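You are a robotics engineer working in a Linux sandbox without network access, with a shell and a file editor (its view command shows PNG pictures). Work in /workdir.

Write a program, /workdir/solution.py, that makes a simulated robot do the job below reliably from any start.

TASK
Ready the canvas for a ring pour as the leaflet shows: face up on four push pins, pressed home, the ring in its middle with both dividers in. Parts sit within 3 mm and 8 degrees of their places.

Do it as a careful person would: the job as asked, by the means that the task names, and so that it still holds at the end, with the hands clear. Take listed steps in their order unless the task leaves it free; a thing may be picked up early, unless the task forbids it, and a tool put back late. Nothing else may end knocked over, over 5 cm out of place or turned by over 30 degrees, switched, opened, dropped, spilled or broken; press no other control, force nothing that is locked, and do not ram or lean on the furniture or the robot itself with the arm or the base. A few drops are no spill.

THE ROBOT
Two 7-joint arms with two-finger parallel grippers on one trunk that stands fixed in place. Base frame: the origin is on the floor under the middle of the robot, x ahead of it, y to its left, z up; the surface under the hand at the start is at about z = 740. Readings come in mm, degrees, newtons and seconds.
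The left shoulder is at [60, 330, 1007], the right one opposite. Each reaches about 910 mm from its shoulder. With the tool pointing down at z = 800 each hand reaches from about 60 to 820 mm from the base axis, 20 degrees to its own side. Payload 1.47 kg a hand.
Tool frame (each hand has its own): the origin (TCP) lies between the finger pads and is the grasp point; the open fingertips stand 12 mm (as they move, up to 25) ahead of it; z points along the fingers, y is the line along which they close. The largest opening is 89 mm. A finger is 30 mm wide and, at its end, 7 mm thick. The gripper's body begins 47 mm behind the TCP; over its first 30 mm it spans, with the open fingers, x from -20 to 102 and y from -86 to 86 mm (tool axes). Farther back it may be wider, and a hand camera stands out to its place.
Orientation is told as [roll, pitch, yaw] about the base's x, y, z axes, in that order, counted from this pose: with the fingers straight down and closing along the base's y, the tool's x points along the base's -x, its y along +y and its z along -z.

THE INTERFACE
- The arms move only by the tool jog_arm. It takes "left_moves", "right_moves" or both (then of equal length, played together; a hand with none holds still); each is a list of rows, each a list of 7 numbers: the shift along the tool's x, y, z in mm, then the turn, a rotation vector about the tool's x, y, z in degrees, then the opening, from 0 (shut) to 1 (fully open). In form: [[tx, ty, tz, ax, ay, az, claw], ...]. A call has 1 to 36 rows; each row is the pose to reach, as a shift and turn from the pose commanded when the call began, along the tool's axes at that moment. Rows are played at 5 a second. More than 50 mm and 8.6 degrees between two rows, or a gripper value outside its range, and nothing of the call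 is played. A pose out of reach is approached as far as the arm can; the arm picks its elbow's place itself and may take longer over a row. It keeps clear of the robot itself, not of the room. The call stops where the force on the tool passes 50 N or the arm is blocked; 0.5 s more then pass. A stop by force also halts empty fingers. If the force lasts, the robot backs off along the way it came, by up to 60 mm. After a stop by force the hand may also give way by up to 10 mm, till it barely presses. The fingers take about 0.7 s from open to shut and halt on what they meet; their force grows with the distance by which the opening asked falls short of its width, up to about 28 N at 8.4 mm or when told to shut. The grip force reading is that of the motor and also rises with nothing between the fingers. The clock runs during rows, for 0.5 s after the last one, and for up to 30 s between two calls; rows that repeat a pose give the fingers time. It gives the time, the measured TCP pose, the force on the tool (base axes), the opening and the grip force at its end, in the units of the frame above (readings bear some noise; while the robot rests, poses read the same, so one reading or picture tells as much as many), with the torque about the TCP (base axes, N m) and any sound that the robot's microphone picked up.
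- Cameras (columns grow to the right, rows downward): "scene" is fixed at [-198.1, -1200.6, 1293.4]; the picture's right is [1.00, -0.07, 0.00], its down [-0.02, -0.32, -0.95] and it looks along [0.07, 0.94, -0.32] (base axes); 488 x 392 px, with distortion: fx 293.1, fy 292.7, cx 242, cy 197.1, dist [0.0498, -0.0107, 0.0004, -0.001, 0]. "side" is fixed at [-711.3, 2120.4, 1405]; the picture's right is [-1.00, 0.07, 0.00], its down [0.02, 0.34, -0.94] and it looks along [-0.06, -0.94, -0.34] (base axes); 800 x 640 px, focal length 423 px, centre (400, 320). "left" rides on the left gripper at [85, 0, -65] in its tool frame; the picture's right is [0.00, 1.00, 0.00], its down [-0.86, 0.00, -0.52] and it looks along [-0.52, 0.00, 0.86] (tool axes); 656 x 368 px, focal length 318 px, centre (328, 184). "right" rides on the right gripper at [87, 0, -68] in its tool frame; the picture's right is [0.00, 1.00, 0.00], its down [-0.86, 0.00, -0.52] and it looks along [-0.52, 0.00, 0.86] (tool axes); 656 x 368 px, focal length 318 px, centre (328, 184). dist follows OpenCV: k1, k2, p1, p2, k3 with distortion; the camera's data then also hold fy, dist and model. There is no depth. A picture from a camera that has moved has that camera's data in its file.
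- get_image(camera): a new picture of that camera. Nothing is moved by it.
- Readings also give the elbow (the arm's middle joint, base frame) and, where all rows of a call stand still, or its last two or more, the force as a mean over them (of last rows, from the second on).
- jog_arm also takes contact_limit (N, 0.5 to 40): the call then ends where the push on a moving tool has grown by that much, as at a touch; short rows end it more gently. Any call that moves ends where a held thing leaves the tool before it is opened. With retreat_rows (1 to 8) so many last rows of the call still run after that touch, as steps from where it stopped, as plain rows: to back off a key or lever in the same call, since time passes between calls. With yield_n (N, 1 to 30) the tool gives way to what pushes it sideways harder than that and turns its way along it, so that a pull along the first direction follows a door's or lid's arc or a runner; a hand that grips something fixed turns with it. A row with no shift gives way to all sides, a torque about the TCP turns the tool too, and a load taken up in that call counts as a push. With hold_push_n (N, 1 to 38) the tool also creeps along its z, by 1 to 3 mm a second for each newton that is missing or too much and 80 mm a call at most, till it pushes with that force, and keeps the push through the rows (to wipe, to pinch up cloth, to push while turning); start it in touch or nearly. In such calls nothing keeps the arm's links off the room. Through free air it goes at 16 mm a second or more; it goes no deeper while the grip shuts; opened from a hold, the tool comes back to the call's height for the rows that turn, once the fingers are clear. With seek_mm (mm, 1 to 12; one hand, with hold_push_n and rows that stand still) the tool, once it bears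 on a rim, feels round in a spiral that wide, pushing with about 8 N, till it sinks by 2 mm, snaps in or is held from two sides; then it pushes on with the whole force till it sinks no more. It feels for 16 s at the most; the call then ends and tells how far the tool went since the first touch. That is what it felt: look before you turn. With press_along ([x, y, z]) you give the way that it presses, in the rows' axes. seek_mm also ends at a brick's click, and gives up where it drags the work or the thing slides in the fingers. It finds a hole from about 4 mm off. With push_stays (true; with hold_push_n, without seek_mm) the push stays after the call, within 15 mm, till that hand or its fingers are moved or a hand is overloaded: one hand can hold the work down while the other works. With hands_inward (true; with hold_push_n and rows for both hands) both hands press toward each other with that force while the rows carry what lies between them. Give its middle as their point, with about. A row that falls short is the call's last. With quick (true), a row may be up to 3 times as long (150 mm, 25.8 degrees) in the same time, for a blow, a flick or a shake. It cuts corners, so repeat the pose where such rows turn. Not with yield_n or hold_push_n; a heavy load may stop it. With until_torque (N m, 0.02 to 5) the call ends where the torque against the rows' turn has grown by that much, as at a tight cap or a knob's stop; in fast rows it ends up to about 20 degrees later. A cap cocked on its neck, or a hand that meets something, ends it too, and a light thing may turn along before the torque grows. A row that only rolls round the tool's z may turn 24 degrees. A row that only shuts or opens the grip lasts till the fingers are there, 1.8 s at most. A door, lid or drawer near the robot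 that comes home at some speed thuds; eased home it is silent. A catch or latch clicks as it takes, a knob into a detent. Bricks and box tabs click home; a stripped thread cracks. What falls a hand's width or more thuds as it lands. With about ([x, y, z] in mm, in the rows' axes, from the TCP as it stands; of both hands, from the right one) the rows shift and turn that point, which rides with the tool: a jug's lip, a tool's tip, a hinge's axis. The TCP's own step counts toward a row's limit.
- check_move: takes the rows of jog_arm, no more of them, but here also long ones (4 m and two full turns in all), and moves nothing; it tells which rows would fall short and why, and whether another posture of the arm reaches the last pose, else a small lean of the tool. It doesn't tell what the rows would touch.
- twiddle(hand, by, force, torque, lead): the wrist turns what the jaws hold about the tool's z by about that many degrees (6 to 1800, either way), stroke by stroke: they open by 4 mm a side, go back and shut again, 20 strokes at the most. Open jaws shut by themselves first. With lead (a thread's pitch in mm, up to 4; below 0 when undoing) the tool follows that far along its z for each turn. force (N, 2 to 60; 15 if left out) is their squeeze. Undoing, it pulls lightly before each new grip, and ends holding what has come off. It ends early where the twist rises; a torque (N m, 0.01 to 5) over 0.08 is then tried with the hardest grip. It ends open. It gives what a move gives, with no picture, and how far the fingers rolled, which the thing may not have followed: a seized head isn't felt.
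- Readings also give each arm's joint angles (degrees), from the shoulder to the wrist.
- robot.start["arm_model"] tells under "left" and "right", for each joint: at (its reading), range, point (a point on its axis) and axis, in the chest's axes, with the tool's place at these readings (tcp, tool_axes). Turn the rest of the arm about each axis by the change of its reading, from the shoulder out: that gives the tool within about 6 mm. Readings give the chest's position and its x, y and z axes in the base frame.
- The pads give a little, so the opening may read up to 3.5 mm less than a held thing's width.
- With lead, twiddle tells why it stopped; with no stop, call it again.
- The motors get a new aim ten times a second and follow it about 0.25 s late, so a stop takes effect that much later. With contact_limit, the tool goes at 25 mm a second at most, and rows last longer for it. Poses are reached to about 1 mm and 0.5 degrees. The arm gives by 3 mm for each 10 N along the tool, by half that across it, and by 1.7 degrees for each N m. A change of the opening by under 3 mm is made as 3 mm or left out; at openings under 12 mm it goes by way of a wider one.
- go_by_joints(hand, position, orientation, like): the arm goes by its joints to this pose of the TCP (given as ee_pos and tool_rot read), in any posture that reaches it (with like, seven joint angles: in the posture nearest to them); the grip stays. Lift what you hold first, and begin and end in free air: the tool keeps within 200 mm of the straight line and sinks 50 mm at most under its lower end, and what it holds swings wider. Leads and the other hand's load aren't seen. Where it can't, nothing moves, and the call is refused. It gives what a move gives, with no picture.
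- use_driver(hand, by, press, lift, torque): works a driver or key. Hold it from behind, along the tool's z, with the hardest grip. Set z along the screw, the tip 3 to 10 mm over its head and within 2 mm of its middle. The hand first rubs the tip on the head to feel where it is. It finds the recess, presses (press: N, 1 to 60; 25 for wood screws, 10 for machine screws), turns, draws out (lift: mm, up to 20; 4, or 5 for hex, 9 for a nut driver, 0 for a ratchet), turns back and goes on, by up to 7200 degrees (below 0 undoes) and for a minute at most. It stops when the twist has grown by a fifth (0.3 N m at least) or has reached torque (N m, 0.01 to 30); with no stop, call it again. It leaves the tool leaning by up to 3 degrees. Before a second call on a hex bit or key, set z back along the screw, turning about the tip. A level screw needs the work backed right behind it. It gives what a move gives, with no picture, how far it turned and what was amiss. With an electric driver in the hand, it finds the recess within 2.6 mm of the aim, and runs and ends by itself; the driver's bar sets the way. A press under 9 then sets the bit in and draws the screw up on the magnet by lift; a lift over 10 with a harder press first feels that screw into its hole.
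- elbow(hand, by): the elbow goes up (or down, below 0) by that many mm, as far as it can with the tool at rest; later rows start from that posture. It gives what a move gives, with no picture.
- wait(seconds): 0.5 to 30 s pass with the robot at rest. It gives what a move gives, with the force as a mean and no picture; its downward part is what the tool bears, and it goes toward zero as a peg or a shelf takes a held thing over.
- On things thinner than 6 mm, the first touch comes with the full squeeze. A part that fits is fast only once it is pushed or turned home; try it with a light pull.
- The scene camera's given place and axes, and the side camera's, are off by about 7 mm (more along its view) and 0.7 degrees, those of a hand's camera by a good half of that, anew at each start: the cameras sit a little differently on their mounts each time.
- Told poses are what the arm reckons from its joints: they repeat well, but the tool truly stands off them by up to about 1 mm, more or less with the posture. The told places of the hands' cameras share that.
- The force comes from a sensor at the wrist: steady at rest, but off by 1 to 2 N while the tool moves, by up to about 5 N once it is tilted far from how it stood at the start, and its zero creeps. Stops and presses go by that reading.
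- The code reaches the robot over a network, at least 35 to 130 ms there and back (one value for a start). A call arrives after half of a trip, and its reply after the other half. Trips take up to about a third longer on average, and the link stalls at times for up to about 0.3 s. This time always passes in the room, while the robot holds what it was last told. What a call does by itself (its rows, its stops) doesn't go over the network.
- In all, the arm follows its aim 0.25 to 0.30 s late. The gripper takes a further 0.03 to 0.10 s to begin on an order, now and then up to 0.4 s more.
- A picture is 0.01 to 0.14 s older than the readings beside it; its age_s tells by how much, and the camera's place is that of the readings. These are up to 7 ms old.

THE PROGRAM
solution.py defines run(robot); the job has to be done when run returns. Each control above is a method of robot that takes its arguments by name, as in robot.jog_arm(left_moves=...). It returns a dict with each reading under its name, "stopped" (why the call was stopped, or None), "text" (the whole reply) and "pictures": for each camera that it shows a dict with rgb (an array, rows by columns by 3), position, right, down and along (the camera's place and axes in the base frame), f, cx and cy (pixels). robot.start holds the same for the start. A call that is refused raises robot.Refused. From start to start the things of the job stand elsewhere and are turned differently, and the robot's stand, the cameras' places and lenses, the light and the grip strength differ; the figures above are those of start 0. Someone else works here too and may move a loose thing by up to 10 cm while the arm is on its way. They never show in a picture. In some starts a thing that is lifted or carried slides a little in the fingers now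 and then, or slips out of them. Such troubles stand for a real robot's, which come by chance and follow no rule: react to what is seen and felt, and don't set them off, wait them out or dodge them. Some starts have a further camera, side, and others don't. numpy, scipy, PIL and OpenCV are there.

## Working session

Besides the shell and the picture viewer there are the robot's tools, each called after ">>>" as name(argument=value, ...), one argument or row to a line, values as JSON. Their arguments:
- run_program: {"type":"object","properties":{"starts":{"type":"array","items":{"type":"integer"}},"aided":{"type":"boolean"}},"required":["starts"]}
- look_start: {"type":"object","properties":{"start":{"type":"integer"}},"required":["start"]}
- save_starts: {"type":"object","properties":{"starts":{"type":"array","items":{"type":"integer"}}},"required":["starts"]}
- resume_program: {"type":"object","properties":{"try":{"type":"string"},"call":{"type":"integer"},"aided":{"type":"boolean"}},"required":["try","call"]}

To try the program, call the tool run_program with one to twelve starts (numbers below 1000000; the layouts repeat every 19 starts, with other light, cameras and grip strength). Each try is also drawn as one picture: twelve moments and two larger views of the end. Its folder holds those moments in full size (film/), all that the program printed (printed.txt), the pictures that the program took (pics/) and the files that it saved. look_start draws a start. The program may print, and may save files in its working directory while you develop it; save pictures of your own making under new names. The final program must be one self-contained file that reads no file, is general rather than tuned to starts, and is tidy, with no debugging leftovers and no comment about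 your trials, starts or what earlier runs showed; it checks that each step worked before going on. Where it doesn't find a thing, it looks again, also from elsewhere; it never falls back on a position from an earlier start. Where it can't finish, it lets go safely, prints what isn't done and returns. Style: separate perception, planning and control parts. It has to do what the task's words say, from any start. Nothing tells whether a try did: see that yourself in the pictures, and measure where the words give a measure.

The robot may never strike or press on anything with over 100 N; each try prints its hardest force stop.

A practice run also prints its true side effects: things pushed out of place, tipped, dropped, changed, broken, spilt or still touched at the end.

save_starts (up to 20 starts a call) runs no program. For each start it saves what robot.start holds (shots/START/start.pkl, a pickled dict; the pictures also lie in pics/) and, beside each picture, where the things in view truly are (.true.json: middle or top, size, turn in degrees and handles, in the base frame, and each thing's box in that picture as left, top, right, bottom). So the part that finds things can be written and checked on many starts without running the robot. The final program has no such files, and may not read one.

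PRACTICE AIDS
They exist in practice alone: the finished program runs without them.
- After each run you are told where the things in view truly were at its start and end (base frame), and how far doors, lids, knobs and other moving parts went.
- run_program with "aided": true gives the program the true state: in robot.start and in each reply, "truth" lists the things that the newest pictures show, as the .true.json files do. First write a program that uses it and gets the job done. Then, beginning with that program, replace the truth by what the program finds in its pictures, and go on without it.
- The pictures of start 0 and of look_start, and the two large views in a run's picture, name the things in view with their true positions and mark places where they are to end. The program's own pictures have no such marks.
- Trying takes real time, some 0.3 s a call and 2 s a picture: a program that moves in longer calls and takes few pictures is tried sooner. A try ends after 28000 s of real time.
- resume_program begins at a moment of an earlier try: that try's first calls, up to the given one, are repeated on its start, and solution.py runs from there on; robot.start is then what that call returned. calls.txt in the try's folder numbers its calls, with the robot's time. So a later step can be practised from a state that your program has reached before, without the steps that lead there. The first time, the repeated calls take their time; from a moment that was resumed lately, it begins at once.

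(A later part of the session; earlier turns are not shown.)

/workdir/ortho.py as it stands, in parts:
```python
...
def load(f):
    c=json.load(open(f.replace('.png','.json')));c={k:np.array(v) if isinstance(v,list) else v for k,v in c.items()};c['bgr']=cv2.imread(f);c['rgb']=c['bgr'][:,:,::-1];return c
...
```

```bash
cd /workdir && sed -n 1,480p src/h_job.py
```

```text
# ======================================================================================
# Control: both arms, and looking with them
# ======================================================================================

class Cell:
    """The two arms and what they know of the scene."""

    def __init__(self, robot):
        self.left, self.right = self.arms = Arm(robot, "left"), Arm(robot, "right")
        self.left.other, self.right.other = self.right, self.left
        self.scene = None

    def park(self, arm, centre=None):
        """Takes an arm out of the other one's way."""
        centre = self.scene.board.centre if centre is None else centre
        if arm.side * (arm.position[1] - centre[1]) < 400 or arm.position[2] < 1000:
            arm.rise(950)
            arm.unwind(np.array([380.0, centre[1] + arm.side * 430, 1060.0]), tool_axes(180, 10))

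    def overview(self, arm, centre, aside):
        """A picture from straight above a place to the arm's own side of centre."""
        arm.rise(950)
        arm.opening = FULL_OPENING
        target = [max(centre[0] + 20, 440), centre[1] + arm.side * aside, BOARD_Z]
        arm.unwind(*camera_pose(target, 430, tool_axes(180, 31)))
        return arm.view()

    def overviews(self, arm, asides=(170, 290, 50, -120)):
        """Pictures of the board from above, from one place after another."""
        self.park(arm.other)
        for aside in asides:
            yield self.overview(arm, self.scene.board.centre, aside)

    def close_views(self, arm, target, distance, pitch, count=2):
        self.park(arm.other)
        arm.rise(950 if self.scene.face_up else TRAVEL_Z)
        arm.opening = FULL_OPENING
        return [arm.look(*pose) for pose in plan_views(arm.kinematics, self.scene, target, distance, pitch, count)]

    def nearer_arm(self, place):
        return self.left if place[1] > 0 else self.right

    def left_if_in_reach(self, place):
        return self.left if gap(place, self.left.kinematics.points[0]) < 670 else self.right

    def track_frame(self, views):
        """Brings the place of the face-down canvas up to date. Tells whether the views show it."""
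        old = self.scene.canvas
        square, share = fit_square(views, old, frame_edges, (10, 4, 3))
        if share < 0.3:
            score, rough = spot_frame(views[0])
            if score > 0.65:
                square, share = fit_square(views, rough.turned_like(old), frame_edges, (10, 4, 3))
        log("frame", square.centre, square.yaw, share)
        if share > 0.15:
            self.scene.canvas = square
        return share > 0.15

    def find_canvas(self):
        """Finds the canvas, whichever way up it lies. Tells whether it lies flat."""
        scene, guesses = self.scene, []
        for view in self.overviews(self.right, (0, 120, -100)):
            for face_up, spot, edges in ((False, spot_frame, frame_edges), (True, spot_face, face_edges)):
                score, rough = spot(view)
                square, share = fit_square([view], rough, edges, (8, 4, 3))
                log("canvas", face_up, score, square.centre, square.yaw, share)
                if score > 0.65 and share > 0.7:
                    scene.canvas = square.turned_like(scene.canvas if scene.fitted else scene.home)
                    scene.face_up = face_up
                    return True
                guesses.append((score - 0.15 * face_up, rough, face_up))
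        score, rough, face_up = max(guesses, key=lambda guess: guess[0])
        if score < 0.5:
            raise Miss("the canvas wasn't found")
        scene.canvas, scene.face_up = rough, face_up
        return False

    def track_ring(self, views, names=()):
        """Brings the ring's place and turn up to date, and gives those of the named dividers that are in it."""
        old = self.scene.ring
        ring = old.triangulate(views, 8, firm=(2, *Ring.UPRIGHT))
        log("ring", ring.centre, round(ring.support, 2), ring.groove_yaw(views))
        if ring.support < 0.4:
            raise Miss("the ring is no longer where it was seen")
        ring.centre[2] = self.scene.floor(ring.centre) + RING_HEIGHT
        plates = list(filter(None, (spot_fitted(views, name, ring, self.scene.canvas) for name in names)))
        if plates:
            yaw = bearing(plates[-1].axes[:, 0])
        else:
            yaw = bearing(old.axes[:, 0]) if self.scene.fitted and not names else ring.groove_yaw(views)
        self.scene.ring = ring = ring.placed(ring.centre, turn(EZ, yaw))
        ring.shut = bool(names) and not plates and ring.grooves_look_shut(views)
        return [plate.name for plate in plates]

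    def inspect(self):
        """Measures the face-up canvas and the ring on it, and sees which dividers are in."""
        scene, arm = self.scene, self.right
        self.park(self.left)
        arm.rise(950)
        arm.opening = FULL_OPENING
        views = [arm.look(*camera_pose(scene.canvas.point(0, 0, 20), distance, tool_axes(yaw, pitch)))
                 for distance, yaw, pitch in ((250, 180, 31), (230, 130 + scene.canvas.yaw, 0))]
        canvas, share = fit_square(views, scene.canvas, face_edges, (8, 4, 3))
        log("face", canvas.centre, canvas.yaw, share)
        if share < 0.5:
            raise Miss("the canvas is no longer where it was seen")
        scene.canvas = canvas
        scene.fitted, scene.checked = self.track_ring(views, DIVIDER_TURNS), True

    def confirm(self, arm, part, name, tolerance):
        """A last look at a part from just above it, before the fingers go down."""
        score, seen = part.match(arm.view(), 12)
        log("last look", score, seen.centre - part.centre)
        if score < 0.45 or np.linalg.norm(seen.centre - part.centre) > tolerance:
            raise Miss(f"{name} has been moved")

    def measure_held(self, arm, views):
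        """Measures anew how a part sits in the fingers, in which it may have slid or turned."""
        part = arm.held
        best = part.triangulate(views, 8)
        for angle in (-12, 12, -25, 25, -40, 40):
            if best.support > 0.6:
                break
            spin = turn(arm.axes[:, 1], angle)
            turned = part.placed(part.middle + spin @ (part.centre - part.middle), spin @ part.axes)
            best = max(best, turned.triangulate(views, 14), key=lambda fit: fit.support)
        old = arm.load  # DEBUG
        if best.support < 0.35:
            log("held? ", best.support)
            raise Miss(f"what the {arm.name} hand holds wasn't seen")
        arm.take(best)
        log("held", arm.name, arm.load.centre, arm.load.axes[:, 2], "change", arm.load.centre - old.centre, rotvec(arm.load.axes @ old.axes.T), round(best.support, 2))

    def carry(self, arm, position, axes, radius):
        """Takes the hand's load to above a pose, low over the things, so that it wouldn't fall far."""
        begin = arm.aim
        route, underside = low_route(self.scene, arm.held.middle, position + axes @ arm.load.middle, radius)
        lowest = min((arm.load.surface() @ tool.T)[:, 2].min() for tool in (begin[1], axes))
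        height = max(position[2], underside - lowest)
        log("carry", len(route), underside, height - arm.position[2])
        arm.rise(height, speed=50.0)
        for place in route[:-1]:
            arm.move(at_height(place - begin[1] @ arm.load.middle, height), speed=70.0)
        arm.move(at_height(position, height), axes, speed=70.0)

    def free_hand(self, arm):
        """Opens a hand that holds nothing any longer, and draws it back."""
        arm.unload()
        arm.release(min(arm.width + 12, FULL_OPENING) if arm.opening <= max(arm.width - 1, 0) else arm.width)
        if arm.position[2] < 950:
            arm.shift(-45 * arm.axes[:, 2], speed=60.0)

    def withdraw(self):
        """Lowers whatever is still held until it rests, lets go, and takes both hands clear."""
        for arm in self.arms:
            with suppress(Miss):
                if arm.holds:
                    arm.touch(min(TABLE_Z - arm.position[2], 0) * EZ, 3.0, speed=25.0)
                    self.free_hand(arm)
            with suppress(Miss):
                self.park(arm, None if self.scene else np.zeros(3))


# ======================================================================================
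# Control: the steps of the job
# ======================================================================================

class Step:
    """A step of the job, which is tried anew after a miss."""

    ATTEMPTS = 9
    what = ""

    def __init__(self, cell):
        self.cell, self.left, self.right = cell, cell.left, cell.right
        self.fumbles = 0    # how often running the fingers have missed the thing as it lies

    @property
    def scene(self):
        return self.cell.scene

    def attempt(self):
        raise NotImplementedError

    def set_down(self, arm):
        """Puts what a hand holds in a safe place."""
        raise NotImplementedError

    def recover(self):
        """Leaves both hands empty and clear of the things."""
        self.left.rest(1.0)
        if self.scene:
            self.scene.checked = False
        for arm in sorted(self.cell.arms, key=lambda arm: arm.holds):
            if arm.holds:
                self.cell.park(arm.other)
                self.set_down(arm)
            else:
                with suppress(Miss):
                    self.cell.free_hand(arm)

    def perform(self):
        """Gives None once the step is done, else why its last attempt failed."""
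        reason = None
        for _ in range(self.ATTEMPTS):
            try:
                if reason:
                    self.recover()
                return self.attempt()
            except Exception as trouble:    # a refused call, or a fit that fails on an odd picture, is a miss too
                reason = str(trouble) or repr(trouble)
                self.fumbles = self.fumbles + 1 if isinstance(trouble, Fumble) else 0
                missed(self, trouble)  # DEBUG
        with suppress(Exception):
            self.recover()
        return reason


class Survey(Step):
    """Finds the canvas, measures on it how each hand's camera sits, and finds what stands round it."""

    ATTEMPTS = 3
    what = "finding the things"

    def find_canvas(self):
        for aside in (200, 300, 120):
            views = [self.cell.overview(arm, (420, 0), aside) for arm in self.cell.arms]
            score, rough = max((spot_frame(view) for view in views), key=lambda match: match[0])
            if score > 0.65:
                return rough
        raise Miss("the canvas wasn't found")

    def calibrate(self, rough):
        """Makes both arms and their cameras agree on where the canvas is, and gives it."""
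        arms, pictures, own = self.cell.arms, [], []
        for arm in arms:
            self.cell.park(arm.other, rough.centre)
            views = [arm.look(*camera_pose(rough.centre, 280, tool_axes(yaw * arm.side, pitch, roll * arm.side)))
                     for yaw, pitch, roll in ((40, 10, 0), (100, 0, 0), (180, 28, 0), (270, 10, 0), (180, 20, 25))]
            square, share = fit_square(views, rough, frame_edges, (9, 4, 3), [arm.mount], (1, 1, 1, 1))
            log("calibrated", arm.name, square.centre, square.yaw, share, arm.mount.error)
            if share < 0.7:
                raise Miss("the canvas couldn't be measured")
            arm.mount.gains = white_balance(views, square)
            pictures.append(views)
            own.append(square)
        canvas = Square(at_height((own[0].centre + own[1].centre) / 2, rough.centre[2]), (own[0].yaw + own[1].yaw) / 2)
        if gap(own[0].centre, own[1].centre) > 6:
            raise Miss("the canvas has been moved")
        for arm, views in zip(arms, pictures):
            square, share = fit_square(views, canvas, frame_edges, (6, 3), [arm.mount], (1, 1, 1, 0))
            log("calibrated", arm.name, square.centre, square.yaw, share, arm.mount.error)
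            arm.correct(square.centre - canvas.centre)
        return canvas

    def attempt(self):
        cell = self.cell
        for arm in cell.arms:
            arm.rise(1100)
        canvas = self.calibrate(self.find_canvas())
        pickle.dump([(a.offset,a.mount.error,a.mount.gains) for a in cell.arms]+[canvas.centre,canvas.yaw],open('cal.pkl','wb')) # DEBUG
        cell.park(self.right, canvas.centre)
        for aside in (230, 130, 330):
            view = cell.overview(self.left, canvas.centre, aside)
            score, block = spot_block(view)
            if score > 0.8:
                break
        else:
            raise Miss("the board's block wasn't found")
        cell.scene = scene = Scene(canvas, fit_square([view], block, block_edges)[0])
        log("block", score, scene.block.centre, scene.block.yaw)
        for view in cell.overviews(self.right):
            score, ring = spot_ring(view, scene.board, BOARD_HALF)
            if score > 0.3 and ring.support > 0.4:
                scene.ring = ring
            for name in DIVIDER_TURNS:
                patch = divider_patch(view, name, scene.board)
                if name not in scene.dividers and patch.any():
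                    plate = standing_divider(view, name, scene.board, patch)
                    log(name, plate.centre, plate.support)
                    if plate.support > 0.3:
                        scene.dividers[name] = plate
            if scene.ring and len(scene.dividers) == 2:
                break
        scene.stands = [Square(at_height(plate.centre, BOARD_Z + STAND_HEIGHT), bearing(plate.axes[:, 0]))
                        for plate in scene.dividers.values()]


class SetPin(Step):
    """The left hand picks a pin and passes it to the right one, which presses it into a corner."""

    def __init__(self, cell, corner):
        super().__init__(cell)
        self.corner = corner
        self.what = f"the pin at the {'far' if corner[0] > 0 else 'near'} {'left' if corner[1] > 0 else 'right'} corner"

    @property
    def hole(self):
        return self.scene.hole(self.corner)

    def attempt(self):
        if self.corner in self.scene.filled:
            return
        pin = self.find()
        if pin.axis[2] < -0.8 and gap(pin.along(PIN_TIP), self.hole) < 6:
            self.push_home(pin)
        else:
            self.fetch(pin)
            self.hand_over()
            self.watch()
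            self.insert()
        self.scene.filled.append(self.corner)
        self.right.release(32.0)
        self.right.shift(45 * EZ, speed=60.0)

    def find(self):
        """The loose pin that lies by the hole, else the one that lies most freely, measured from close by."""
        scene = self.scene
        for view in self.cell.overviews(self.left):
            self.cell.track_frame([view])
            spots = spot_pins(view, scene)
            if spots:
                break
        else:
            raise Miss("no loose pin was found")
        log("spots", spots)
        scene.loose = []
        fixed = cKDTree(scene.obstacles()[:, :2])

        def room(spot):
            return min([fixed.query(spot[:2])[0], 40] + [gap(spot, other) - 12 for other in spots if other is not spot])

        return self.study(max(spots, key=lambda spot: (gap(spot, self.hole) < 35, room(spot))))

    def study(self, spot):
        """Measures the pin at a place, and with it its neighbours and the block."""
        scene = self.scene
        views = self.cell.close_views(self.cell.left_if_in_reach(spot), spot, 190, 15)
        if scene.canvas.within(spot, CANVAS_HALF + 20):
            self.cell.track_frame(views)
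        near = [place for place in spot_pins(views[0], scene) if gap(place, spot) < 75]
        near.sort(key=lambda place: gap(place, spot))
        scene.loose = [measure_loose_pin(views, place, scene.floor(place)) for place in near]
        for pin in scene.loose: log("pin", pin.centre, pin.axis, round(pin.support, 2))
        if not near or scene.loose[0].support < 0.3:
            raise Miss("a pin is no longer where it was seen")
        block, share = fit_square(views, scene.block, block_edges, (5, 3))
        log("block", block.centre, block.yaw, share)
        if share > 0.4:
            scene.block = block
        return scene.loose[0]

    def pick(self, arm, pin, grip):
        """Takes a pin, after a last look from just above it."""
        position, axes = grip.pose
        self.cell.park(arm.other)
        arm.travel(position + 40 * EZ, axes, opening=45.0)
        self.cell.confirm(arm, pin, "a pin", 4.0)
        arm.descend(grip, 22.0)
        arm.grip(0.0)
        if not arm.grips(grip.width) and not arm.grips(2 * PIN_PROFILE[0, 1]):
            raise Fumble("the fingers missed a pin")
        arm.take(pin.placed(pin.centre - axes[:, 1] * ((pin.middle - arm.position) @ axes[:, 1]) * (grip.width < 25)))
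        self.scene.loose.remove(pin)

    def set_down(self, arm):
        """Lays the held pin in a free spot, and gives the place."""
        (position, axes), place = laying_pose(arm, self.left, self.scene)
        if max(arm.axes[2, 2], axes[2, 2]) < -0.99:
            self.cell.carry(arm, position + 10 * EZ, axes, 45.0)
            arm.move(position + 10 * EZ, axes, speed=60.0)
        else:
            arm.travel(position + 10 * EZ, axes)
        arm.touch(-14 * EZ, 3.0)
        arm.shift(0.5 * EZ)
        arm.release(arm.width + 14)
        arm.rise()
        return place

    def nudge(self, arm, pin):
        """Rolls a pin that can't be measured or gripped a little way out into the open, and gives the place."""
        scene, top = self.scene, pin.middle + PIN_RADIUS * EZ
        inside = scene.canvas.within(top, WELL_HALF)
        inwards = top + 50 * level(scene.canvas.centre - top)
        goal = scene.canvas.centre if inside else free_places(scene, inwards, scene.obstacles(but=[pin]), 0.3)[0]
        way = level(goal - top)
        axes = easiest(arm, [(top, frame(-EZ, sign * way)) for sign in (1, -1)])[1]
        self.cell.park(arm.other)
        arm.drag(top + 5 * way, 35 * way, axes, 0.0, 3.0)
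        self.fumbles = 0
        return pin.middle + 15 * way

    def fetch(self, pin):
        """Brings a pin into the left hand, head free; one in a tight spot or out of reach is first laid elsewhere."""
        for _ in range(4):
            points, sure = self.scene.obstacles(but=[pin]), pin.support > 0.55 and self.fumbles < 2
            arm = self.cell.left_if_in_reach(pin.middle)
            grip = sure and arm is self.left and best_grip(passing_grips(pin), arm.kinematics, points)
            if grip:
                log("passing grip", grip.opening, grip.cost)
                return self.pick(arm, pin, grip)
            grip = sure and best_grip(leant_out(shifting_grips(pin), arm.kinematics), arm.kinematics, points, 0.3)
            if grip:
                log("shifting grip", grip.opening, grip.width, grip.cost, (grip.pose[0] - pin.centre) @ pin.axes)
                self.pick(arm, pin, grip)
            pin = self.study(self.set_down(arm) if grip else self.nudge(arm, pin))
        raise Miss("there is no room to grip a pin")

    def hand_over(self):
        """The right hand takes the pin by its head, low over the hollow of the frame."""
        giver, taker, canvas = self.left, self.right, self.scene.canvas
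        giver.take(Pin(giver.held.centre, frame(giver.held.axis, giver.axes[:, 2])))
        self.cell.carry(giver, *giver.pose_for(canvas.centre, frame(EY, -EZ)), 45.0)
        giver.shift((canvas.centre[2] + 40 - giver.held.centre[2]) * EZ, speed=60.0)
        giver.move(*giver.pose_for(canvas.point(0, 0, 58), frame(SLANT, UNDER)), speed=60.0)
        ahead = finger_reach(2 * PIN_RADIUS)
        taker.travel(giver.held.along(PIN_HEAD - ahead - 25), frame(SLANT, UNDER), height=930, opening=32.0)
        self.cell.measure_held(giver, [giver.view(), taker.view()])
        pin = giver.held
        pads = np.concatenate(box_corners(giver.pose, gripper_boxes(giver.width)[[0, 4]]))
        depth = min(13.0, ((pads - pin.along(PIN_HEAD)) @ pin.axis).min() - 1.5)
        position, axes = pin.along(PIN_HEAD - ahead + depth), frame(pin.axis, UNDER)
        log("depth", depth, clearance((position, axes), 32.0, self.scene.obstacles()))
        if depth < 5.0 or pin.axis @ SLANT < 0.8 or clearance((position, axes), 32.0, self.scene.obstacles()) < 6:
            raise Miss("the pin has slid in the fingers")
        taker.approach(pin.along(PIN_HEAD - ahead - 3), axes, pin.axis, (12.0, 5.0, 0.0))
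        taker.touch(position - taker.position, 4.0, speed=15.0)
        taker.grip(0.0)
        if not taker.grips(2 * PIN_PROFILE[0, 1]):
            raise Miss("the right hand missed the pin's head")
        taker.take(Pin(pin.centre, axes))
        giver.release(36.0)
        giver.shift(-50 * giver.axes[:, 2], speed=80.0)

    def over_hole(self, height, aside=(0, 0)):
        """The right hand's pose that has the pin upright, with its tip that high over the hole."""
        return self.right.pose_for(self.hole + [*aside, height + PIN_TIP], frame(-EZ, -EY))

    def measure(self):
        """Measures the frame and the held pin with both cameras. Gives the gap under the pin's flange."""
        arm, hole = self.right, self.hole
        views = [arm.view(), self.left.view()]
        if not self.cell.track_frame(views) or gap(hole, self.hole) > 15:
            raise Miss("the canvas has been moved")
        self.cell.measure_held(arm, views)
        arm.take(Pin(arm.held.centre, frame(arm.held.axis, arm.axes[:, 0])))
        return arm.held.along(PIN_SEAT)[2] - hole[2]

    def press(self, pose):
        """Pushes the pin straight down. Tells whether it went home."""
        arm, surface = self.right, self.scene.canvas.centre[2]
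        arm.snapped, zero = False, arm.force[2]
        for _ in range(26):
            arm.bear_down(*pose, 1.8)
            push, depth = arm.force[2] - zero, surface - arm.held.along(PIN_TIP)[2]
            if arm.snapped or push > 32 or (push > 9 and depth < 2):
                break
        log("pressed", push, depth, arm.snapped)
        arm.unload()
        return arm.snapped or (depth > 8 and -3.0 < self.measure() < 1.5)

    def watch(self):
        self.left.travel(*camera_pose(self.hole + 25 * EZ, 215, tool_axes(-90, -38)), opening=FULL_OPENING)

    def insert(self):
        """Brings the needle into the hole under both cameras' eyes, and presses the pin home."""
        arm = self.right
        arm.move(*self.over_hole(14), speed=60.0)
        for aside in ((0, 0), (0, 0), (1.5, 0), (-1.5, 0), (0, 1.5), (0, -1.5)):
            self.measure()
            if arm.load.axis[2] < 0.85:
                raise Miss("the pin has turned in the fingers")
            arm.approach(*self.over_hole(2.5, aside), -EZ, (7.0, 3.0, 0.0))
            log("tip off", arm.held.along(PIN_TIP) - self.hole)
            if self.press(self.over_hole(0, aside)):
                return
            arm.shift(28 * EZ, speed=30.0)
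        raise Miss("the pin didn't go home")

    def push_home(self, pin):
```

```bash
cd /workdir && sed -n 480,920p src/h_job.py; cat src/i_run.py
```

```text
    def push_home(self, pin):
        """Takes a pin that stands in the hole by its head, and presses it home there."""
        arm, axes, width = self.right, frame(-EZ, -EY), 2 * PIN_PROFILE[0, 1]
        grip = Grip((pin.along(PIN_HEAD) + (finger_reach(width) - 13) * EZ, axes), 32.0, width)
        self.watch()
        arm.travel(grip.pose[0] + 30 * EZ, axes, height=930, opening=grip.opening)
        arm.descend(grip, 18.0)
        arm.close_on(Pin(pin.centre, axes), width, "a pin's head")
        self.scene.loose.remove(pin)
        if not self.press(self.over_hole(0)):
            self.insert()


class TurnCanvas(Step):
    """The right hand lifts the canvas; the left one takes its edge, turns it over and stands it on its pins."""

    what = "turning the canvas face up"

    def check_pins(self):
        """Sets anew any pin that isn't seen in its corner."""
        scene, view = self.scene, self.right.view()
        log("seated", [round(Pin.seated(scene.hole(corner)).match(view, 5)[0], 2) for corner in Scene.CORNERS])
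        scene.filled = [corner for corner in Scene.CORNERS if Pin.seated(scene.hole(corner)).match(view, 5)[0] > 0.3]
        for corner in Scene.CORNERS:
            if corner not in scene.filled:
                reason = SetPin(self.cell, corner).perform()
                if reason:
                    raise Miss(reason)
                self.straighten()

    def grip(self):
        canvas = self.scene.canvas
        return best_grip(bar_grips(canvas), self.right.kinematics, self.scene.obstacles(but=[canvas]))

    def lift(self, place):
        """Lifts the canvas by its right bar, with the left hand waiting above the other edge."""
        scene, arm, grip = self.scene, self.right, self.grip()
        arm.travel(grip.pose[0] + 50 * EZ, grip.pose[1], opening=FULL_OPENING)
        position, axes = edge_grip(Body(*turning_path(place)[0]))
        self.left.opening = 56.0
        self.left.unwind(at_height(position - 50 * axes[:, 2], 1000), axes)
        seen = scene.canvas
        found = self.cell.track_frame([arm.view()])
        if not found or gap(seen.point(0, -HOLE_HALF), scene.canvas.point(0, -HOLE_HALF)) > 4:
            raise Miss("the canvas has been moved")
        arm.descend(grip, 22.0)
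        arm.grip(0.0)
        if not arm.grips(grip.width):
            raise Fumble("the fingers missed the frame")
        arm.take(Body(seen.point(0, 0, -CANVAS_HEIGHT / 2), seen.axes))
        arm.shift(LIFTED_HEIGHT * EZ, speed=40.0)
        arm.move(*arm.pose_for(*turning_path(place)[0]), speed=40.0, spin=12.0)

    def hand_over(self):
        giver, taker = self.right, self.left
        position, axes = edge_grip(giver.held)
        taker.move(position - 50 * axes[:, 2], axes)
        if taker.touch(50 * axes[:, 2], 5.0, speed=25.0):
            raise Miss("a finger met the canvas's edge")
        taker.grip(0.0)
        if not taker.grips(CANVAS_HEIGHT):
            raise Miss("the left hand missed the canvas's edge")
        taker.take(giver.held)
        giver.release(44.0)
        giver.shift(-60 * giver.axes[:, 2], speed=60.0)
        self.cell.park(giver)

    def stand(self, place):
        arm, poses = self.left, lowering_poses(place)
        position, axes, opening = poses[0]
        arm.move(position, axes, speed=15.0)
        arm.release(opening)
        arm.follow(poses[1:])
        arm.shift(14 * place.axes[:, 1], speed=15.0)
        arm.shift(-60 * arm.axes[:, 2], speed=50.0)

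    def set_down(self, arm):
        """Turns the canvas back as far as it has been turned, and lowers it onto the board."""
        place = canvas_place(self.scene)
        if arm is self.left:
            path = [arm.pose_for(*pose) for pose in turning_path(place)]
            reached = int(np.argmax([np.trace(axes @ arm.axes.T) for _, axes in path]))
            arm.move(*path[reached], speed=40.0, spin=12.0)
            arm.follow(path[reached::-1])
        arm.move(*arm.pose_for(*turning_pose(place, LIFTED_TILT * (arm is self.left), 0, 20)), speed=40.0, spin=12.0)
        arm.touch(-27 * EZ, 4.0, speed=15.0)
        self.cell.free_hand(arm)

    def straighten(self):
        """Finds the canvas. If it can't be lifted, or stands face up but astray, it is drawn towards its place."""
        scene = self.scene
        for _ in range(4):
            flat = self.cell.find_canvas()
            canvas, place = scene.canvas, canvas_place(scene)
            astray = gap(canvas.centre, place.centre) + 0.55 * abs(wrap(canvas.yaw - place.yaw, 90))
            if flat and (astray < 40 if scene.face_up else self.fumbles < 2 and self.grip()):
                return
            back, arm = at_height(place.centre - canvas.centre, 0), self.cell.nearer_arm(canvas.centre)
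            way = heading(bearing(back) + wrap(canvas.yaw - bearing(back), 90))
            axes = easiest(arm, [(canvas.centre, frame(-EZ, sign * way)) for sign in (1, -1)])[1]
            self.cell.park(arm.other)
            if scene.face_up:
                arm.drag(canvas.centre + HOLE_HALF * way, back, axes, 30.0, 10.0)
            else:
                arm.drag(canvas.centre + (WELL_HALF - PAD_HALF - 10) * way, back + 10 * way, axes, 30.0, 0.0)
            self.fumbles = 0
        raise Miss("the canvas doesn't lie flat in its place")

    def attempt(self):
        self.straighten()
        if not self.scene.face_up:
            self.check_pins()
            place = canvas_place(self.scene)
            self.lift(place)
            self.hand_over()
            self.left.follow([self.left.pose_for(*pose) for pose in turning_path(place)])
            self.stand(place)
            self.straighten()
        if not self.scene.face_up:
            raise Miss("the canvas lies face down")


class SetRing(Step):
    """Stands the ring in the middle of the canvas, its grooves square to the edges."""

    what = "standing the ring in the canvas's middle"

    def find(self):
        """Finds the canvas and the ring, which may stand on it or beside it."""
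        scene, matches = self.scene, []
        self.cell.find_canvas()
        surfaces = (scene.canvas, CANVAS_HALF - 5), (scene.board.moved([30.0, 0, 0, 0]), BOARD_HALF + [15, 80])
        for view in self.cell.overviews(self.right):
            matches += [match for match in (spot_ring(view, *surface) for surface in surfaces) if match[0] > 0.25][:1]
            if matches and matches[-1][1].support > 0.45:
                break
        if not matches:
            raise Miss("the ring wasn't found")
        scene.ring = ring = max(matches, key=lambda match: match[0] + match[1].support)[1]
        if ring.support <= 0.45:
            ring = toppled_ring(self.cell.close_views(self.right, ring.middle, 220, 10, count=3), ring.middle + 4 * EZ)
        if ring.support > 0.33 and not ring.upright:
            scene.ring = ring
        elif scene.canvas.within(scene.ring.centre, CANVAS_HALF):
            self.cell.inspect()
        else:
            self.cell.track_ring(self.cell.close_views(self.right, scene.ring.centre, 190, 25))

    def pick(self, grip=None):
        scene, arm, ring = self.scene, self.right, self.scene.ring
        grips = leant_out(ring_grips(ring), arm.kinematics)
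        grip = grip or best_grip(grips, arm.kinematics, scene.obstacles(but=[ring]))
        if grip is None:
            raise Miss("there is no room to grip the ring")
        position, axes = grip.pose
        arm.travel(position - 62 * axes[:, 2], axes, height=950, opening=FULL_OPENING)
        self.cell.confirm(arm, ring, "the ring", 6.0)
        arm.descend(grip, 36.0 if ring.stands else 48.0)
        arm.close_on(ring, grip.width, "the ring")
        scene.ring = None

    def set_down(self, arm):
        """Carries the ring to the middle; one that is on the canvas already is barely lifted."""
        canvas = self.scene.canvas
        places = ring_places(arm.held, canvas)
        position, axes = easiest(arm, [arm.pose_for(place.centre, place.axes) for place in places])
        if not canvas.within(arm.held.middle, CANVAS_HALF):
            self.cell.carry(arm, position, axes, RING_RADIUS + 12)
        arm.rise(position[2] + 4, speed=20.0)
        arm.approach(position + 4 * EZ, axes, -EZ, (1.0, 0.0))
        arm.touch(-14 * EZ, 2.0)
        arm.settle(at_height(position, arm.position[2] + 0.8), axes)
        log("ring set", arm.held.centre - canvas.centre, arm.force)
        self.scene.ring = arm.held
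        arm.release(arm.width + 13)
        arm.shift(-55 * axes[:, 2], speed=60.0)

    def tip(self):
        """Turns the ring a quarter over on the canvas, always the same way round."""
        scene, arm, middle = self.scene, self.right, self.scene.ring.middle
        standing = Ring.standing(middle, scene.canvas.centre[2], TIPPING_WAY)
        scene.ring = standing if scene.ring.stands else Ring.lying(middle, TIPPING_WAY)
        first, *rest = tipping_poses(middle)
        self.pick(Grip(first, 2 * RING_RADIUS + 16, 2 * RING_RADIUS))
        arm.follow(rest)
        arm.touch(-32 * EZ, 2.0)
        arm.release(arm.width + 13)
        arm.shift(-60 * arm.axes[:, 2], speed=60.0)

    def stand_up(self):
        """Brings a ring that lies, leans or stands upside down onto the canvas, and tips it until it is upright."""
        for _ in range(6):
            ring = self.scene.ring
            if ring.upright:
                return
            ready = ring.axes[2, 2] > 0.99 or abs(ring.axes[:, 2] @ heading(TIPPING_WAY)) > 0.97
            if ready and gap(ring.middle, self.scene.canvas.centre) < 30:
                self.tip()
            else:
                self.pick()
                self.set_down(self.right)
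            self.find()
        raise Miss("the ring doesn't stand upright")

    def centre(self, tolerance):
        """Sets the ring anew until it is no further than tolerance from its place."""
        if not self.scene.checked:
            self.find()
        for allowed in (tolerance, tolerance, 2.0, 2.3):
            self.stand_up()
            if self.scene.ring_is_centred(allowed):
                return
            self.pick()
            self.set_down(self.right)
            self.cell.inspect()
        if not self.scene.ring_is_centred(2.6):
            raise Miss("the ring didn't come to stand in the middle")

    def attempt(self):
        self.centre(1.3)


class SetDivider(Step):
    """Takes a divider from its stand, or from where it has fallen, and lowers it into the ring's grooves."""

    ATTEMPTS = 12

    def __init__(self, cell, name):
        super().__init__(cell)
        self.name, self.what = name, f"putting the {name} divider in"
        self.stood = None    # the divider as it was in its stand

    def patches(self, views):
        return [divider_patch(view, self.name, self.scene.board) for view in views]

    def find(self):
        """Measures the divider, wherever it is."""
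        scene, arm = self.scene, self.right
        for view in self.cell.overviews(arm, (110, 330, 0, -120)):
            patch = divider_patch(view, self.name, scene.board)
            if patch.any():
                break
        else:
            raise Miss(f"the {self.name} divider wasn't found")
        plate = standing_divider(view, self.name, scene.board, patch)
        if any(gap(plate.centre, stand.centre) < 20 for stand in scene.stands):
            views = [arm.look(*camera_pose(plate.centre, 210, tool_axes(yaw, 0))) for yaw in (130, 230)]
            plate = plate.triangulate(views, 10)
            log("plate", plate.centre, plate.axes[:, 0], plate.axes[:, 2], plate.support, plate.agreement(views, self.patches(views)))
            if plate.support > 0.6 and plate.axes[2, 2] < -0.99 and abs(plate.centre[2] - BOARD_Z - DIVIDER_HEIGHT) < 4:
                self.stood = scene.dividers[self.name] = plate
                return plate
        return self.study(patch_place(view, patch, scene.floor(patch_place(view, patch, BOARD_Z + 30)) + 15))

    def study(self, spot):
        """Measures the divider that lies or leans at about that place."""
        views = self.cell.close_views(self.cell.nearer_arm(spot), spot, 220, 5, count=3)
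        seen = [(view, patch) for view, patch in zip(views, self.patches(views)) if patch.any()]
        if len(seen) < 2:
            raise Miss(f"the {self.name} divider is no longer where it was seen")
        views, patches = zip(*seen)
        middle = meeting_point([view.position for view in views], [patch_place(*pair, spot[2]) for pair in seen], spot)
        self.scene.dividers[self.name] = plate = stray_divider(views, patches, self.name, middle)
        log("stray", plate.bare, plate.middle, plate.face, plate.axes[:, 2], plate.support)
        return plate

    def pick(self, plate, grip):
        """The right hand takes the divider by its faces, and brings it up to the ring."""
        arm, (position, axes) = self.right, grip.pose
        self.cell.park(self.left)
        arm.travel(position - 35 * axes[:, 2], axes, height=930, opening=grip.opening)
        arm.descend(grip, 18.0)
        arm.close_on(Divider(self.name, plate.centre, arm.axes), grip.width, f"the {self.name} divider")
        del self.scene.dividers[self.name]
        arm.shift(-20 * axes[:, 2], speed=25.0)
        position, axes = self.over_ring(10, "teal")
        if gap(position, arm.position) > 80:
            self.cell.carry(arm, position + 68 * level(arm.position - position), axes, DIVIDER_HALF + 8)

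    def pinch(self, arm, plate, grip):
        """Takes a lying divider by its edges, with the fingers right down on what it lies on."""
        position, axes = grip.pose
        self.cell.park(arm.other)
        arm.travel(position - 30 * axes[:, 2], axes, height=950, opening=grip.opening)
        arm.descend(grip, 12.0)
        arm.touch(-8 * plate.face, 2.0, speed=5.0)
        arm.close_on(plate, grip.width, f"the {self.name} divider's edges", grip.width - 4)
        del self.scene.dividers[self.name]
        arm.shift(10 * EZ, speed=15.0)

    def hand_over(self):
        """The right hand takes the divider that the left one has pinched by the faces at its top."""
        giver, taker = self.left, self.right
        place, axes = self.scene.canvas.point(0, 55, 72), pinching_axes(-UNDER, SLANT)
        self.cell.carry(giver, at_height(place, BOARD_Z), pinching_axes(EZ, EY), 60.0)
        giver.rise(place[2] + 10, speed=50.0)
        giver.move(place - axes @ giver.load.middle, axes, speed=50.0)
        position, axes = min(divider_grips(giver.held), key=lambda grip: grip.cost).pose
        taker.travel(position - 35 * axes[:, 2], axes, height=950, opening=22.0)
        self.cell.measure_held(giver, [giver.view(), taker.view()])
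        plate = giver.held
        if plate.axes[:, 2] @ SLANT < 0.96 or (giver.position - plate.centre) @ SLANT < PAD_HALF + 13:
            raise Miss(f"the {self.name} divider has slid in the fingers")
        grip = min(divider_grips(plate), key=lambda grip: grip.cost)
        taker.descend(grip, 18.0)
        pinched, giver.load = giver.load, None
        try:
            taker.close_on(Divider(self.name, plate.centre, taker.axes), grip.width, f"the {self.name} divider")
        finally:
            giver.load = pinched
        giver.release(2 * DIVIDER_HALF + 16)
        giver.shift(-50 * giver.axes[:, 2], speed=60.0)

    def nudge(self, plate):
        """Slides a divider that can't be gripped downhill, or out into the open, and gives the place."""
        scene, top = self.scene, plate.middle
        if plate.face[2] < 0.97 and plate.support > 0.4:
            way = level(plate.face)
        elif scene.floor(top) == scene.canvas.centre[2] < top[2]:
            way = level(top - scene.ring.centre)
        else:
            way = level(free_places(scene, top, scene.obstacles(but=[plate]), 0.3)[0] - top)
        arm, across = self.cell.nearer_arm(top), np.cross(EZ, way)
        axes = easiest(arm, [(top, frame(-EZ, sign * across)) for sign in (1, -1)])[1]
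        self.cell.park(arm.other)
        arm.drag(top + 10 * way, 30 * way, axes, 0.0, 5.0)
        self.fumbles = 0
        return top + 30 * way

    def fetch(self, plate):
        """Brings the divider into the right hand; one that has fallen is passed to it by the left."""
        for _ in range(4):
            points = np.concatenate([self.scene.obstacles(but=[plate]), self.scene.board.top(BOARD_HALF)])
            sure = plate.upright or (plate.support > 0.4 and self.fumbles < 2)
            grip = sure and best_grip(divider_grips(plate), self.right.kinematics, points)
            if grip:
                return self.pick(plate, grip)
            grip = sure and best_grip(pinching_grips(plate), self.left.kinematics, points)
            if grip:
                self.pinch(self.left, plate, grip)
                return self.hand_over()
            for arm in self.cell.arms:
                grip = sure and best_grip(pinching_grips(plate, (0, 90, 180, 270)), arm.kinematics, points)
                if grip:
                    self.pinch(arm, plate, grip)
                    break
            if plate.upright and gap(plate.middle, self.scene.ring.centre) < RING_RADIUS / 2:
                break
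            plate = self.study(self.set_down(arm) if grip else self.nudge(plate))
        raise Miss(f"there is no room to grip the {self.name} divider")

    def set_down(self, arm):
        """Lays a pinched divider on the canvas, and puts one held by its faces back into its stand. Gives the place."""
        scene = self.scene
        if arm.gripped > DIVIDER_HALF:
            position, axes = divider_laying_pose(arm, self.left, scene)
        else:
            free = free_places(scene, scene.board.point(0, -200), scene.obstacles())[0]
            stood = self.stood or Divider(self.name, free + DIVIDER_HEIGHT * EZ, tool_axes(180))
            position, axes = arm.pose_for(stood.centre, stood.axes)
        self.cell.carry(arm, position + 8 * EZ, axes, 60.0)
        arm.approach(position + (8 if arm.gripped > DIVIDER_HALF else 20) * EZ, axes, -EZ, (4.0, 0.0))
        arm.touch(position - 4 * EZ - arm.position, 3.0)
        place = arm.held.middle
        arm.release(arm.width + 12)
        arm.rise(930)
        return place

    def over_ring(self, height, name=None, aside=0.0):
        """The right hand's pose that has the divider that high over its seat, or over that of the one named."""
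        seat = self.scene.divider_seat(name or self.name)
        return self.right.pose_for(seat.world([aside, 0, -height]), seat.axes)

    def measure(self):
        """Shows the divider's face to the left camera, just above the ring, and measures both."""
        arm, watcher = self.right, self.left
        position, axes = self.over_ring(DIVIDER_HEIGHT + 10, "teal")
        arm.rise(position[2], speed=45.0)
        arm.move(position, axes, speed=60.0)
        viewpoint = camera_pose(self.scene.ring.centre + 30 * EZ, 235, tool_axes(-90, -38))
        watcher.travel(*viewpoint, height=950, opening=FULL_OPENING)
        views = [arm.view(), watcher.view()]
        self.cell.measure_held(arm, views)
        self.cell.track_ring(views)

    def lower(self, aside):
        """Lowers the divider into the grooves by feel. Tells whether it came down on the canvas."""
        arm, seat = self.right, self.scene.divider_seat(self.name)
        arm.move(*self.over_ring(DIVIDER_HEIGHT + 10, aside=aside))
        first = (RING_HEIGHT if self.name == "pink" else DIVIDER_HEIGHT) + 2
        arm.approach(*self.over_ring(first, aside=aside), -EZ, (7.0, 3.0, 0.0))
        log("off", (arm.held.world([0, 0, 60]) - seat.centre) @ seat.axes, rotvec(arm.held.axes @ seat.axes.T))
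        for height in (RING_HEIGHT + 2, 36, 24, 12, -3):
            position = arm.steered(*self.over_ring(height, aside=aside))[0]
            if arm.touch(position - arm.aim[0], 3.0, speed=15.0) and arm.touch(position - arm.aim[0], 4.0):
                break
        short = arm.held.centre[2] - seat.centre[2]
        log("short", short)
        return short < 10.0

    def attempt(self):
        scene, arm = self.scene, self.right
        plate = self.find()
        if plate.upright:
            in_ring = scene.canvas.within(plate.centre, CANVAS_HALF)
            if in_ring:
                del scene.dividers[self.name]
            SetRing(self.cell).centre(2.6)
            if self.name in scene.fitted:
                return
            if in_ring:
                plate = self.study(scene.ring.centre)
        self.fetch(plate)
        for aside in (0.0, 0.0, 1.5, -1.5):
            self.measure()
            if self.lower(aside):
                break
            arm.rise(935, speed=30.0)
        else:
            raise Miss(f"the {self.name} divider didn't go into its grooves")
        arm.release(16.0)
        arm.shift(40 * EZ, speed=60.0)
        self.cell.inspect()
        if self.name not in scene.fitted:
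            raise Miss(f"the {self.name} divider wasn't seen in its grooves")


class CheckRing(SetRing):
    """Sets the ring right if the dividers have shifted it, and makes sure that both are in."""

    what = "checking the ring and its dividers"

    def attempt(self):
        self.centre(1.6)
        if len(self.scene.fitted) < 2:
            raise Miss("a divider isn't in its grooves")




def run(robot):
    cell = Cell(robot)
    steps = [Survey(cell), *(SetPin(cell, corner) for corner in Scene.CORNERS), TurnCanvas(cell), SetRing(cell),
             *(SetDivider(cell, name) for name in DIVIDER_TURNS), CheckRing(cell)]
    for index, step in enumerate(steps):
        reason = step.perform()
        if reason:
            print(f"Stopped, as {reason}. Not done: {'; '.join(rest.what for rest in steps[index:])}.")
            break
    cell.withdraw()
```

```bash
cd /workdir && sleep 420; cat t64_pin.txt
```

```text
pin 392 -71 XVVVVVVVVVVVVVV sXXXXXXXXXXXXXX .sssssss######s .sssssss######s ...s###.######s ...s###.######s ...s###.######. ....sss.######. sss.....sssss.. sssss..........
pin 400 -10 XVVVVVVVVVVVVVV sXXXXXXXXXXXXXX .sssssss######s .sssssss######s ...s###.######s ...s###.######s ...s###.######. ....sss.######. .ss.....sssss.. ssssss.........
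pin 450 90 XVVVVVVVVVVVVVV sXXXXXXXXXXXXXX .sssssss######s .sssssss######s ...s###.######s ...s###.######s ...s###.######. ....sss.######. ........sssss.. ...............
pin 494 -128 XVVVVVVVVVVVVVV sXXXXXXXXXXXXXX .sssssss######s .sssssss######s ...s###.######s ...s###.######s ...s###.######s ....sss.######s ........sssss.s ...............
pin 441 -163 XVVVVVVVVVVVVVV sXXXXXXXXXXXXXX .sssssss######s .sssssss######s ...s###.######s ...s###.######s ...s###.######s ....sss.######s ........sssss.s ..............s
pin 491 80 XVVVVVVVVVVVVVV sXXXXXXXXXXXXXX .sssssss######s .sssssss######s ...s###.######s ...s###.######s ...s###.######. ....sss.######. ........sssss.. ...............
```

```bash
cd /workdir && grep -n "class Scene" -A 90 src/d_parts.py; cat mk.sh; cat rs.sh
```

```text
435:class Scene:
436-    """What is known of the things on the board."""
437-
438-    CORNERS = ((1, 1), (-1, 1), (1, -1), (-1, -1))
439-
440-    def __init__(self, canvas, block):
441-        self.canvas, self.block = canvas, block
442-        self.board = Square(block.point(0, -BLOCK_ON_BOARD, -BLOCK_HEIGHT), canvas.yaw)
443-        self.home = Square(self.board.point(CANVAS_ON_BOARD, 0), self.board.yaw)
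444-        self.face_up = False
445-        self.filled = []     # the corners of the frame that have their pin
446-        self.loose = []      # the other pins
447-        self.ring = None
448-        self.dividers = {}   # those that aren't in the ring
449-        self.fitted = []     # the names of those in the ring
450-        self.stands = []
451-        self.checked = False    # whether the ring on the canvas has been seen since anything went wrong
452-
453-    def hole(self, corner):
454-        return self.canvas.point(corner[0] * HOLE_HALF, corner[1] * HOLE_HALF)
455-
456-    def seated_pins(self):
457-        return [] if self.face_up else [Pin.seated(self.hole(corner)) for corner in self.filled]
458-
459-    def divider_seat(self, name):
460-        """A divider as it stands in the ring's grooves."""
461-        yaw = self.canvas.yaw + DIVIDER_TURNS[name]
462-        yaw += wrap(bearing(self.ring.axes[:, 0]) - yaw, 90)
463-        return Divider(name, at_height(self.ring.centre, self.canvas.centre[2] + DIVIDER_TOP),
464-                       frame(-EZ, heading(yaw)), DIVIDER_TOP - RING_HEIGHT)
465-
466-    def ring_is_centred(self, tolerance):
467-        """Whether the ring is within so many mm of the canvas's middle, and 2.5 times as many degrees of square."""
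468-        log("ring error", self.canvas.local(self.ring.centre), wrap(bearing(self.ring.axes[:, 0]) - self.canvas.yaw, 90))
469-        return (self.ring.upright and gap(self.ring.centre, self.canvas.centre) < tolerance
470-                and abs(wrap(bearing(self.ring.axes[:, 0]) - self.canvas.yaw, 90)) < 2.5 * tolerance)
471-
472-    def floor(self, place):
473-        """The level on which a thing lies at that place."""
474-        if self.canvas.within(place, WELL_HALF) and not self.face_up:
475-            return BOARD_Z + CLOTH
476-        for square, half in [(self.canvas, CANVAS_HALF), (self.block, BLOCK_HALF), (self.board, BOARD_HALF)]:
477-            if square.within(place, half):
478-                return square.centre[2]
479-        return TABLE_Z
480-
481-    def obstacles(self, but=()):
482-        """Points on all that a hand may hit; the space beyond the board, where the leaflet leans, counts too."""
483-        y, z = np.meshgrid(np.arange(-400, 401, 12.0), np.arange(0, 271, 12.0))
484-        beyond = np.stack([BOARD_HALF[0] + 12 + 0.45 * z, y, z], -1).reshape(-1, 3)
485-        clouds = [self.board.centre + beyond @ self.board.axes.T, self.block.top(BLOCK_HALF)]
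486-        clouds += [stand.top(STAND_HALF) for stand in self.stands]
487-        if self.canvas not in but:
488-            clouds.append(self.canvas.top(CANVAS_HALF, -1.0 if self.face_up else WELL_HALF - 3))
489-            clouds += [pin.surface() for pin in self.seated_pins()]
490-        parts = [*self.loose, *self.dividers.values(), self.ring]
491-        if self.ring is not None and self.ring not in but:
492-            parts += [self.divider_seat(name) for name in self.fitted]
493-        return np.concatenate(clouds + [part.surface() for part in parts if part is not None and part not in but])
494-
495-
#!/bin/bash
cat src/a_head.py src/a_const.py src/b_geom.py src/c_vision.py src/d_parts.py src/e_kin.py src/f_plan.py src/g_arm.py src/z_trace.py "$@" > solution.py
python -c "import ast;ast.parse(open('solution.py').read())"
#!/bin/bash
# rs.sh RUN k : recover and go on from step k (to step $3)
cat > x3.py <<F


def run(robot):
    cell=restore(robot,'/workdir/runs/$1/ck_$2.pkl'); cell.scene.checked=False
    for a in cell.arms: a.kinematics.limits[3,0]=20; a.load=None
    steps=[Survey(cell)]+[SetPin(cell,c) for c in Scene.CORNERS]+[TurnCanvas(cell),SetRing(cell),SetDivider(cell,"pink"),SetDivider(cell,"teal"),CheckRing(cell)]
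    steps[$2].recover()
    for step in steps[$2:${3:-$2}+1]:
        why=step.perform()
        if why: print('not done',step.what,why); break
    log('END');truth(robot,'')
F
./mk.sh src/h_job.py x3.py
```

View /workdir/start0/pics/000_side.png

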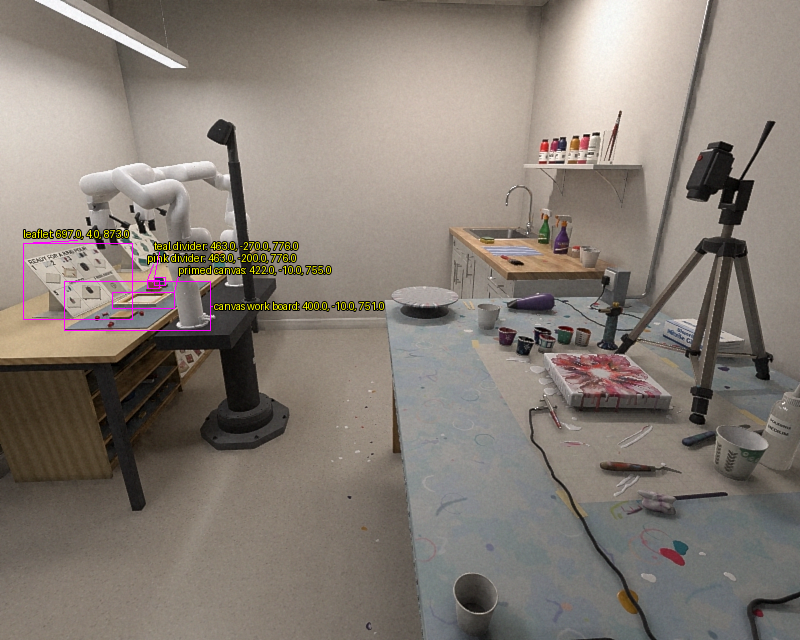

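```bash
cd /workdir && ls shots | head -30; python - <<'E'
import json,glob,numpy as np
for s in range(19):
    things={}
    for f in glob.glob(f'shots/{s}/**/*.true.json',recursive=True):
        d=json.load(open(f))
        for t in (d if isinstance(d,list) else d.get('things',d.get('truth',[]))):
            things[t['name']]=t
    if s==0: print({k:{a:b for a,b in v.items() if a!='box'} for k,v in things.items() if 'leaf' in k or 'pin' in k[:8] or 'board' in k})
    b=[t for n,t in things.items() if 'board' in n][0]
    key=[k for k in b if k in('middle','top','centre','middle_mm')][0]
    c=np.array(b[key][:2])
    print(s,[ (n[:6],np.round(np.array((t.get('middle') or t.get('top'))[:2])-c).astype(int).tolist()) for n,t in things.items() if 'leaf' in n or 'push' in n or 'ring' in n])
E
```

```text
0
1
10
11
12
13
14
15
16
17
18
2
3
4
5
6
7
8
9
{'pink divider': {'name': 'pink divider', 'centre': [463.0, -200.0, 776.0], 'size': [51.0, 2.0, 60.0], 'yaw': 0.0, 'tilt': 0, 'foot_top_z': [746.0, 806.0]}, 'push pin': {'name': 'push pin', 'centre': [390.0, 345.0, 755.0], 'size': [19.0, 19.0, 32.0], 'yaw': 27.0, 'tilt': 94, 'foot_top_z': [743.0, 767.0]}, 'canvas work board': {'name': 'canvas work board', 'centre': [400.0, -10.0, 751.0], 'size': [760.0, 335.0, 22.0], 'yaw': -90.0, 'tilt': 0, 'foot_top_z': [740.0, 762.0]}, 'leaflet': {'name': 'leaflet', 'centre': [697.0, 4.0, 873.0], 'size': [420.0, 193.0, 265.0], 'yaw': -96.0, 'tilt': 0, 'foot_top_z': [740.0, 1005.0]}}Traceback (most recent call last):
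  File "<stdin>", line 12, in <module>
TypeError: 'NoneType' object is not subscriptable
```

```bash
cd /workdir && python - <<'E'
import json,glob,numpy as np
for s in range(19):
    things={}
    for f in glob.glob(f'shots/{s}/**/*.true.json',recursive=True):
        d=json.load(open(f))
        for t in (d if isinstance(d,list) else d.get('things',d.get('truth',[]))):
            things[(t['name'],tuple(t['centre']))]=t
    b=[t for n,t in things.items() if 'board' in n[0]][0]
    c=np.array(b['centre'][:2])
    print(s,c,b['yaw'],[ (n[0][:4],np.round(np.array(t['centre'][:2])-c).astype(int).tolist())+((t['yaw'],) if 'leaf' in n[0] else ()) for n,t in things.items() if 'leaf' in n[0] or 'push' in n[0] or 'ring' in n[0]])
E
```

```text
0 [400. -10.] -90.0 [('pour', [-113, -203]), ('push', [-70, 221]), ('push', [94, 274]), ('push', [84, 221]), ('push', [-10, 355]), ('leaf', [297, 14], -96.0)]
1 [450.  90.] -90.0 [('pour', [-110, -242]), ('push', [-166, 65]), ('push', [-131, 139]), ('push', [21, -130]), ('push', [-68, 324]), ('leaf', [316, -38], -100.0)]
2 [450.  40.] -90.0 [('pour', [-86, -265]), ('push', [85, 157]), ('push', [-17, 345]), ('push', [-156, 76]), ('push', [-110, 19]), ('leaf', [307, -4], -81.0)]
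3 [443. -22.] -89.0 [('pour', [16, -315]), ('push', [-92, 329]), ('push', [-55, 222]), ('push', [10, 352]), ('push', [2, 308]), ('leaf', [290, 139], -90.0)]
4 [443.  82.] -91.0 [('pour', [-119, -242]), ('push', [-113, 260]), ('push', [-123, -35]), ('push', [53, 325]), ('push', [-116, 26])]
5 [450. -60.] -90.0 [('pour', [-17, -219]), ('push', [153, 122]), ('push', [25, 333]), ('push', [18, 158]), ('push', [136, 223])]
6 [ 494. -128.] -89.0 [('pour', [64, -350]), ('push', [95, 315]), ('push', [8, 318]), ('push', [-127, 150]), ('push', [-114, 215]), ('leaf', [309, 27], -96.0)]
7 [448.   2.] -90.0 [('pour', [-103, -177]), ('push', [125, 165]), ('push', [92, 172]), ('leaf', [312, -23], -96.0)]
8 [392. -71.] -90.0 [('pour', [-89, -248]), ('push', [58, 346]), ('push', [-131, 96]), ('push', [-119, 274]), ('push', [-47, 341]), ('leaf', [327, 19], -92.0)]
9 [491.  -3.] -90.0 [('pour', [44, -322]), ('push', [95, 191]), ('push', [64, 305]), ('push', [97, 153]), ('push', [-88, 195]), ('leaf', [321, -37], -78.0)]
10 [ 444. -101.] -90.0 [('pour', [-29, -272]), ('push', [1, 136]), ('push', [94, 241]), ('push', [62, 179]), ('push', [-141, 145]), ('leaf', [310, -72], -97.0)]
11 [ 441. -163.] -90.0 [('pour', [-117, -257]), ('push', [-124, 127]), ('push', [-40, 147]), ('push', [29, 147]), ('push', [65, 231]), ('leaf', [306, -15], -87.0)]
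12 [400. -10.] -90.0 [('pour', [-63, -285]), ('push', [-65, 201]), ('push', [123, 269]), ('push', [80, 244]), ('leaf', [298, -74], -94.0)]
13 [450. -60.] -90.0 [('pour', [92, -336]), ('push', [-86, 143]), ('push', [-3, 169]), ('push', [-80, 327]), ('push', [61, 275]), ('leaf', [312, -64], -93.0)]
14 [446. -75.] -89.0 [('pour', [146, -252]), ('push', [-126, 221]), ('push', [-51, 271]), ('push', [-92, 165]), ('push', [60, 220]), ('leaf', [327, -2], -83.0)]
15 [439.  85.] -90.0 [('pour', [-89, -279]), ('push', [-101, 196]), ('push', [135, 223]), ('push', [150, 146]), ('leaf', [324, -1], -95.0)]
16 [450. -60.] -90.0 [('pour', [-12, -182]), ('push', [87, 127]), ('push', [123, 153]), ('leaf', [299, -87], -95.0)]
17 [400. -10.] -90.0 [('pour', [-31, -299]), ('push', [-143, 191]), ('push', [-71, 164]), ('push', [-120, 51]), ('push', [-63, 260]), ('leaf', [308, -11], -86.0)]
18 [450.  90.] -90.0 [('pour', [120, -330]), ('push', [83, 308]), ('push', [107, 182]), ('push', [-122, 129]), ('push', [120, 129])]
```

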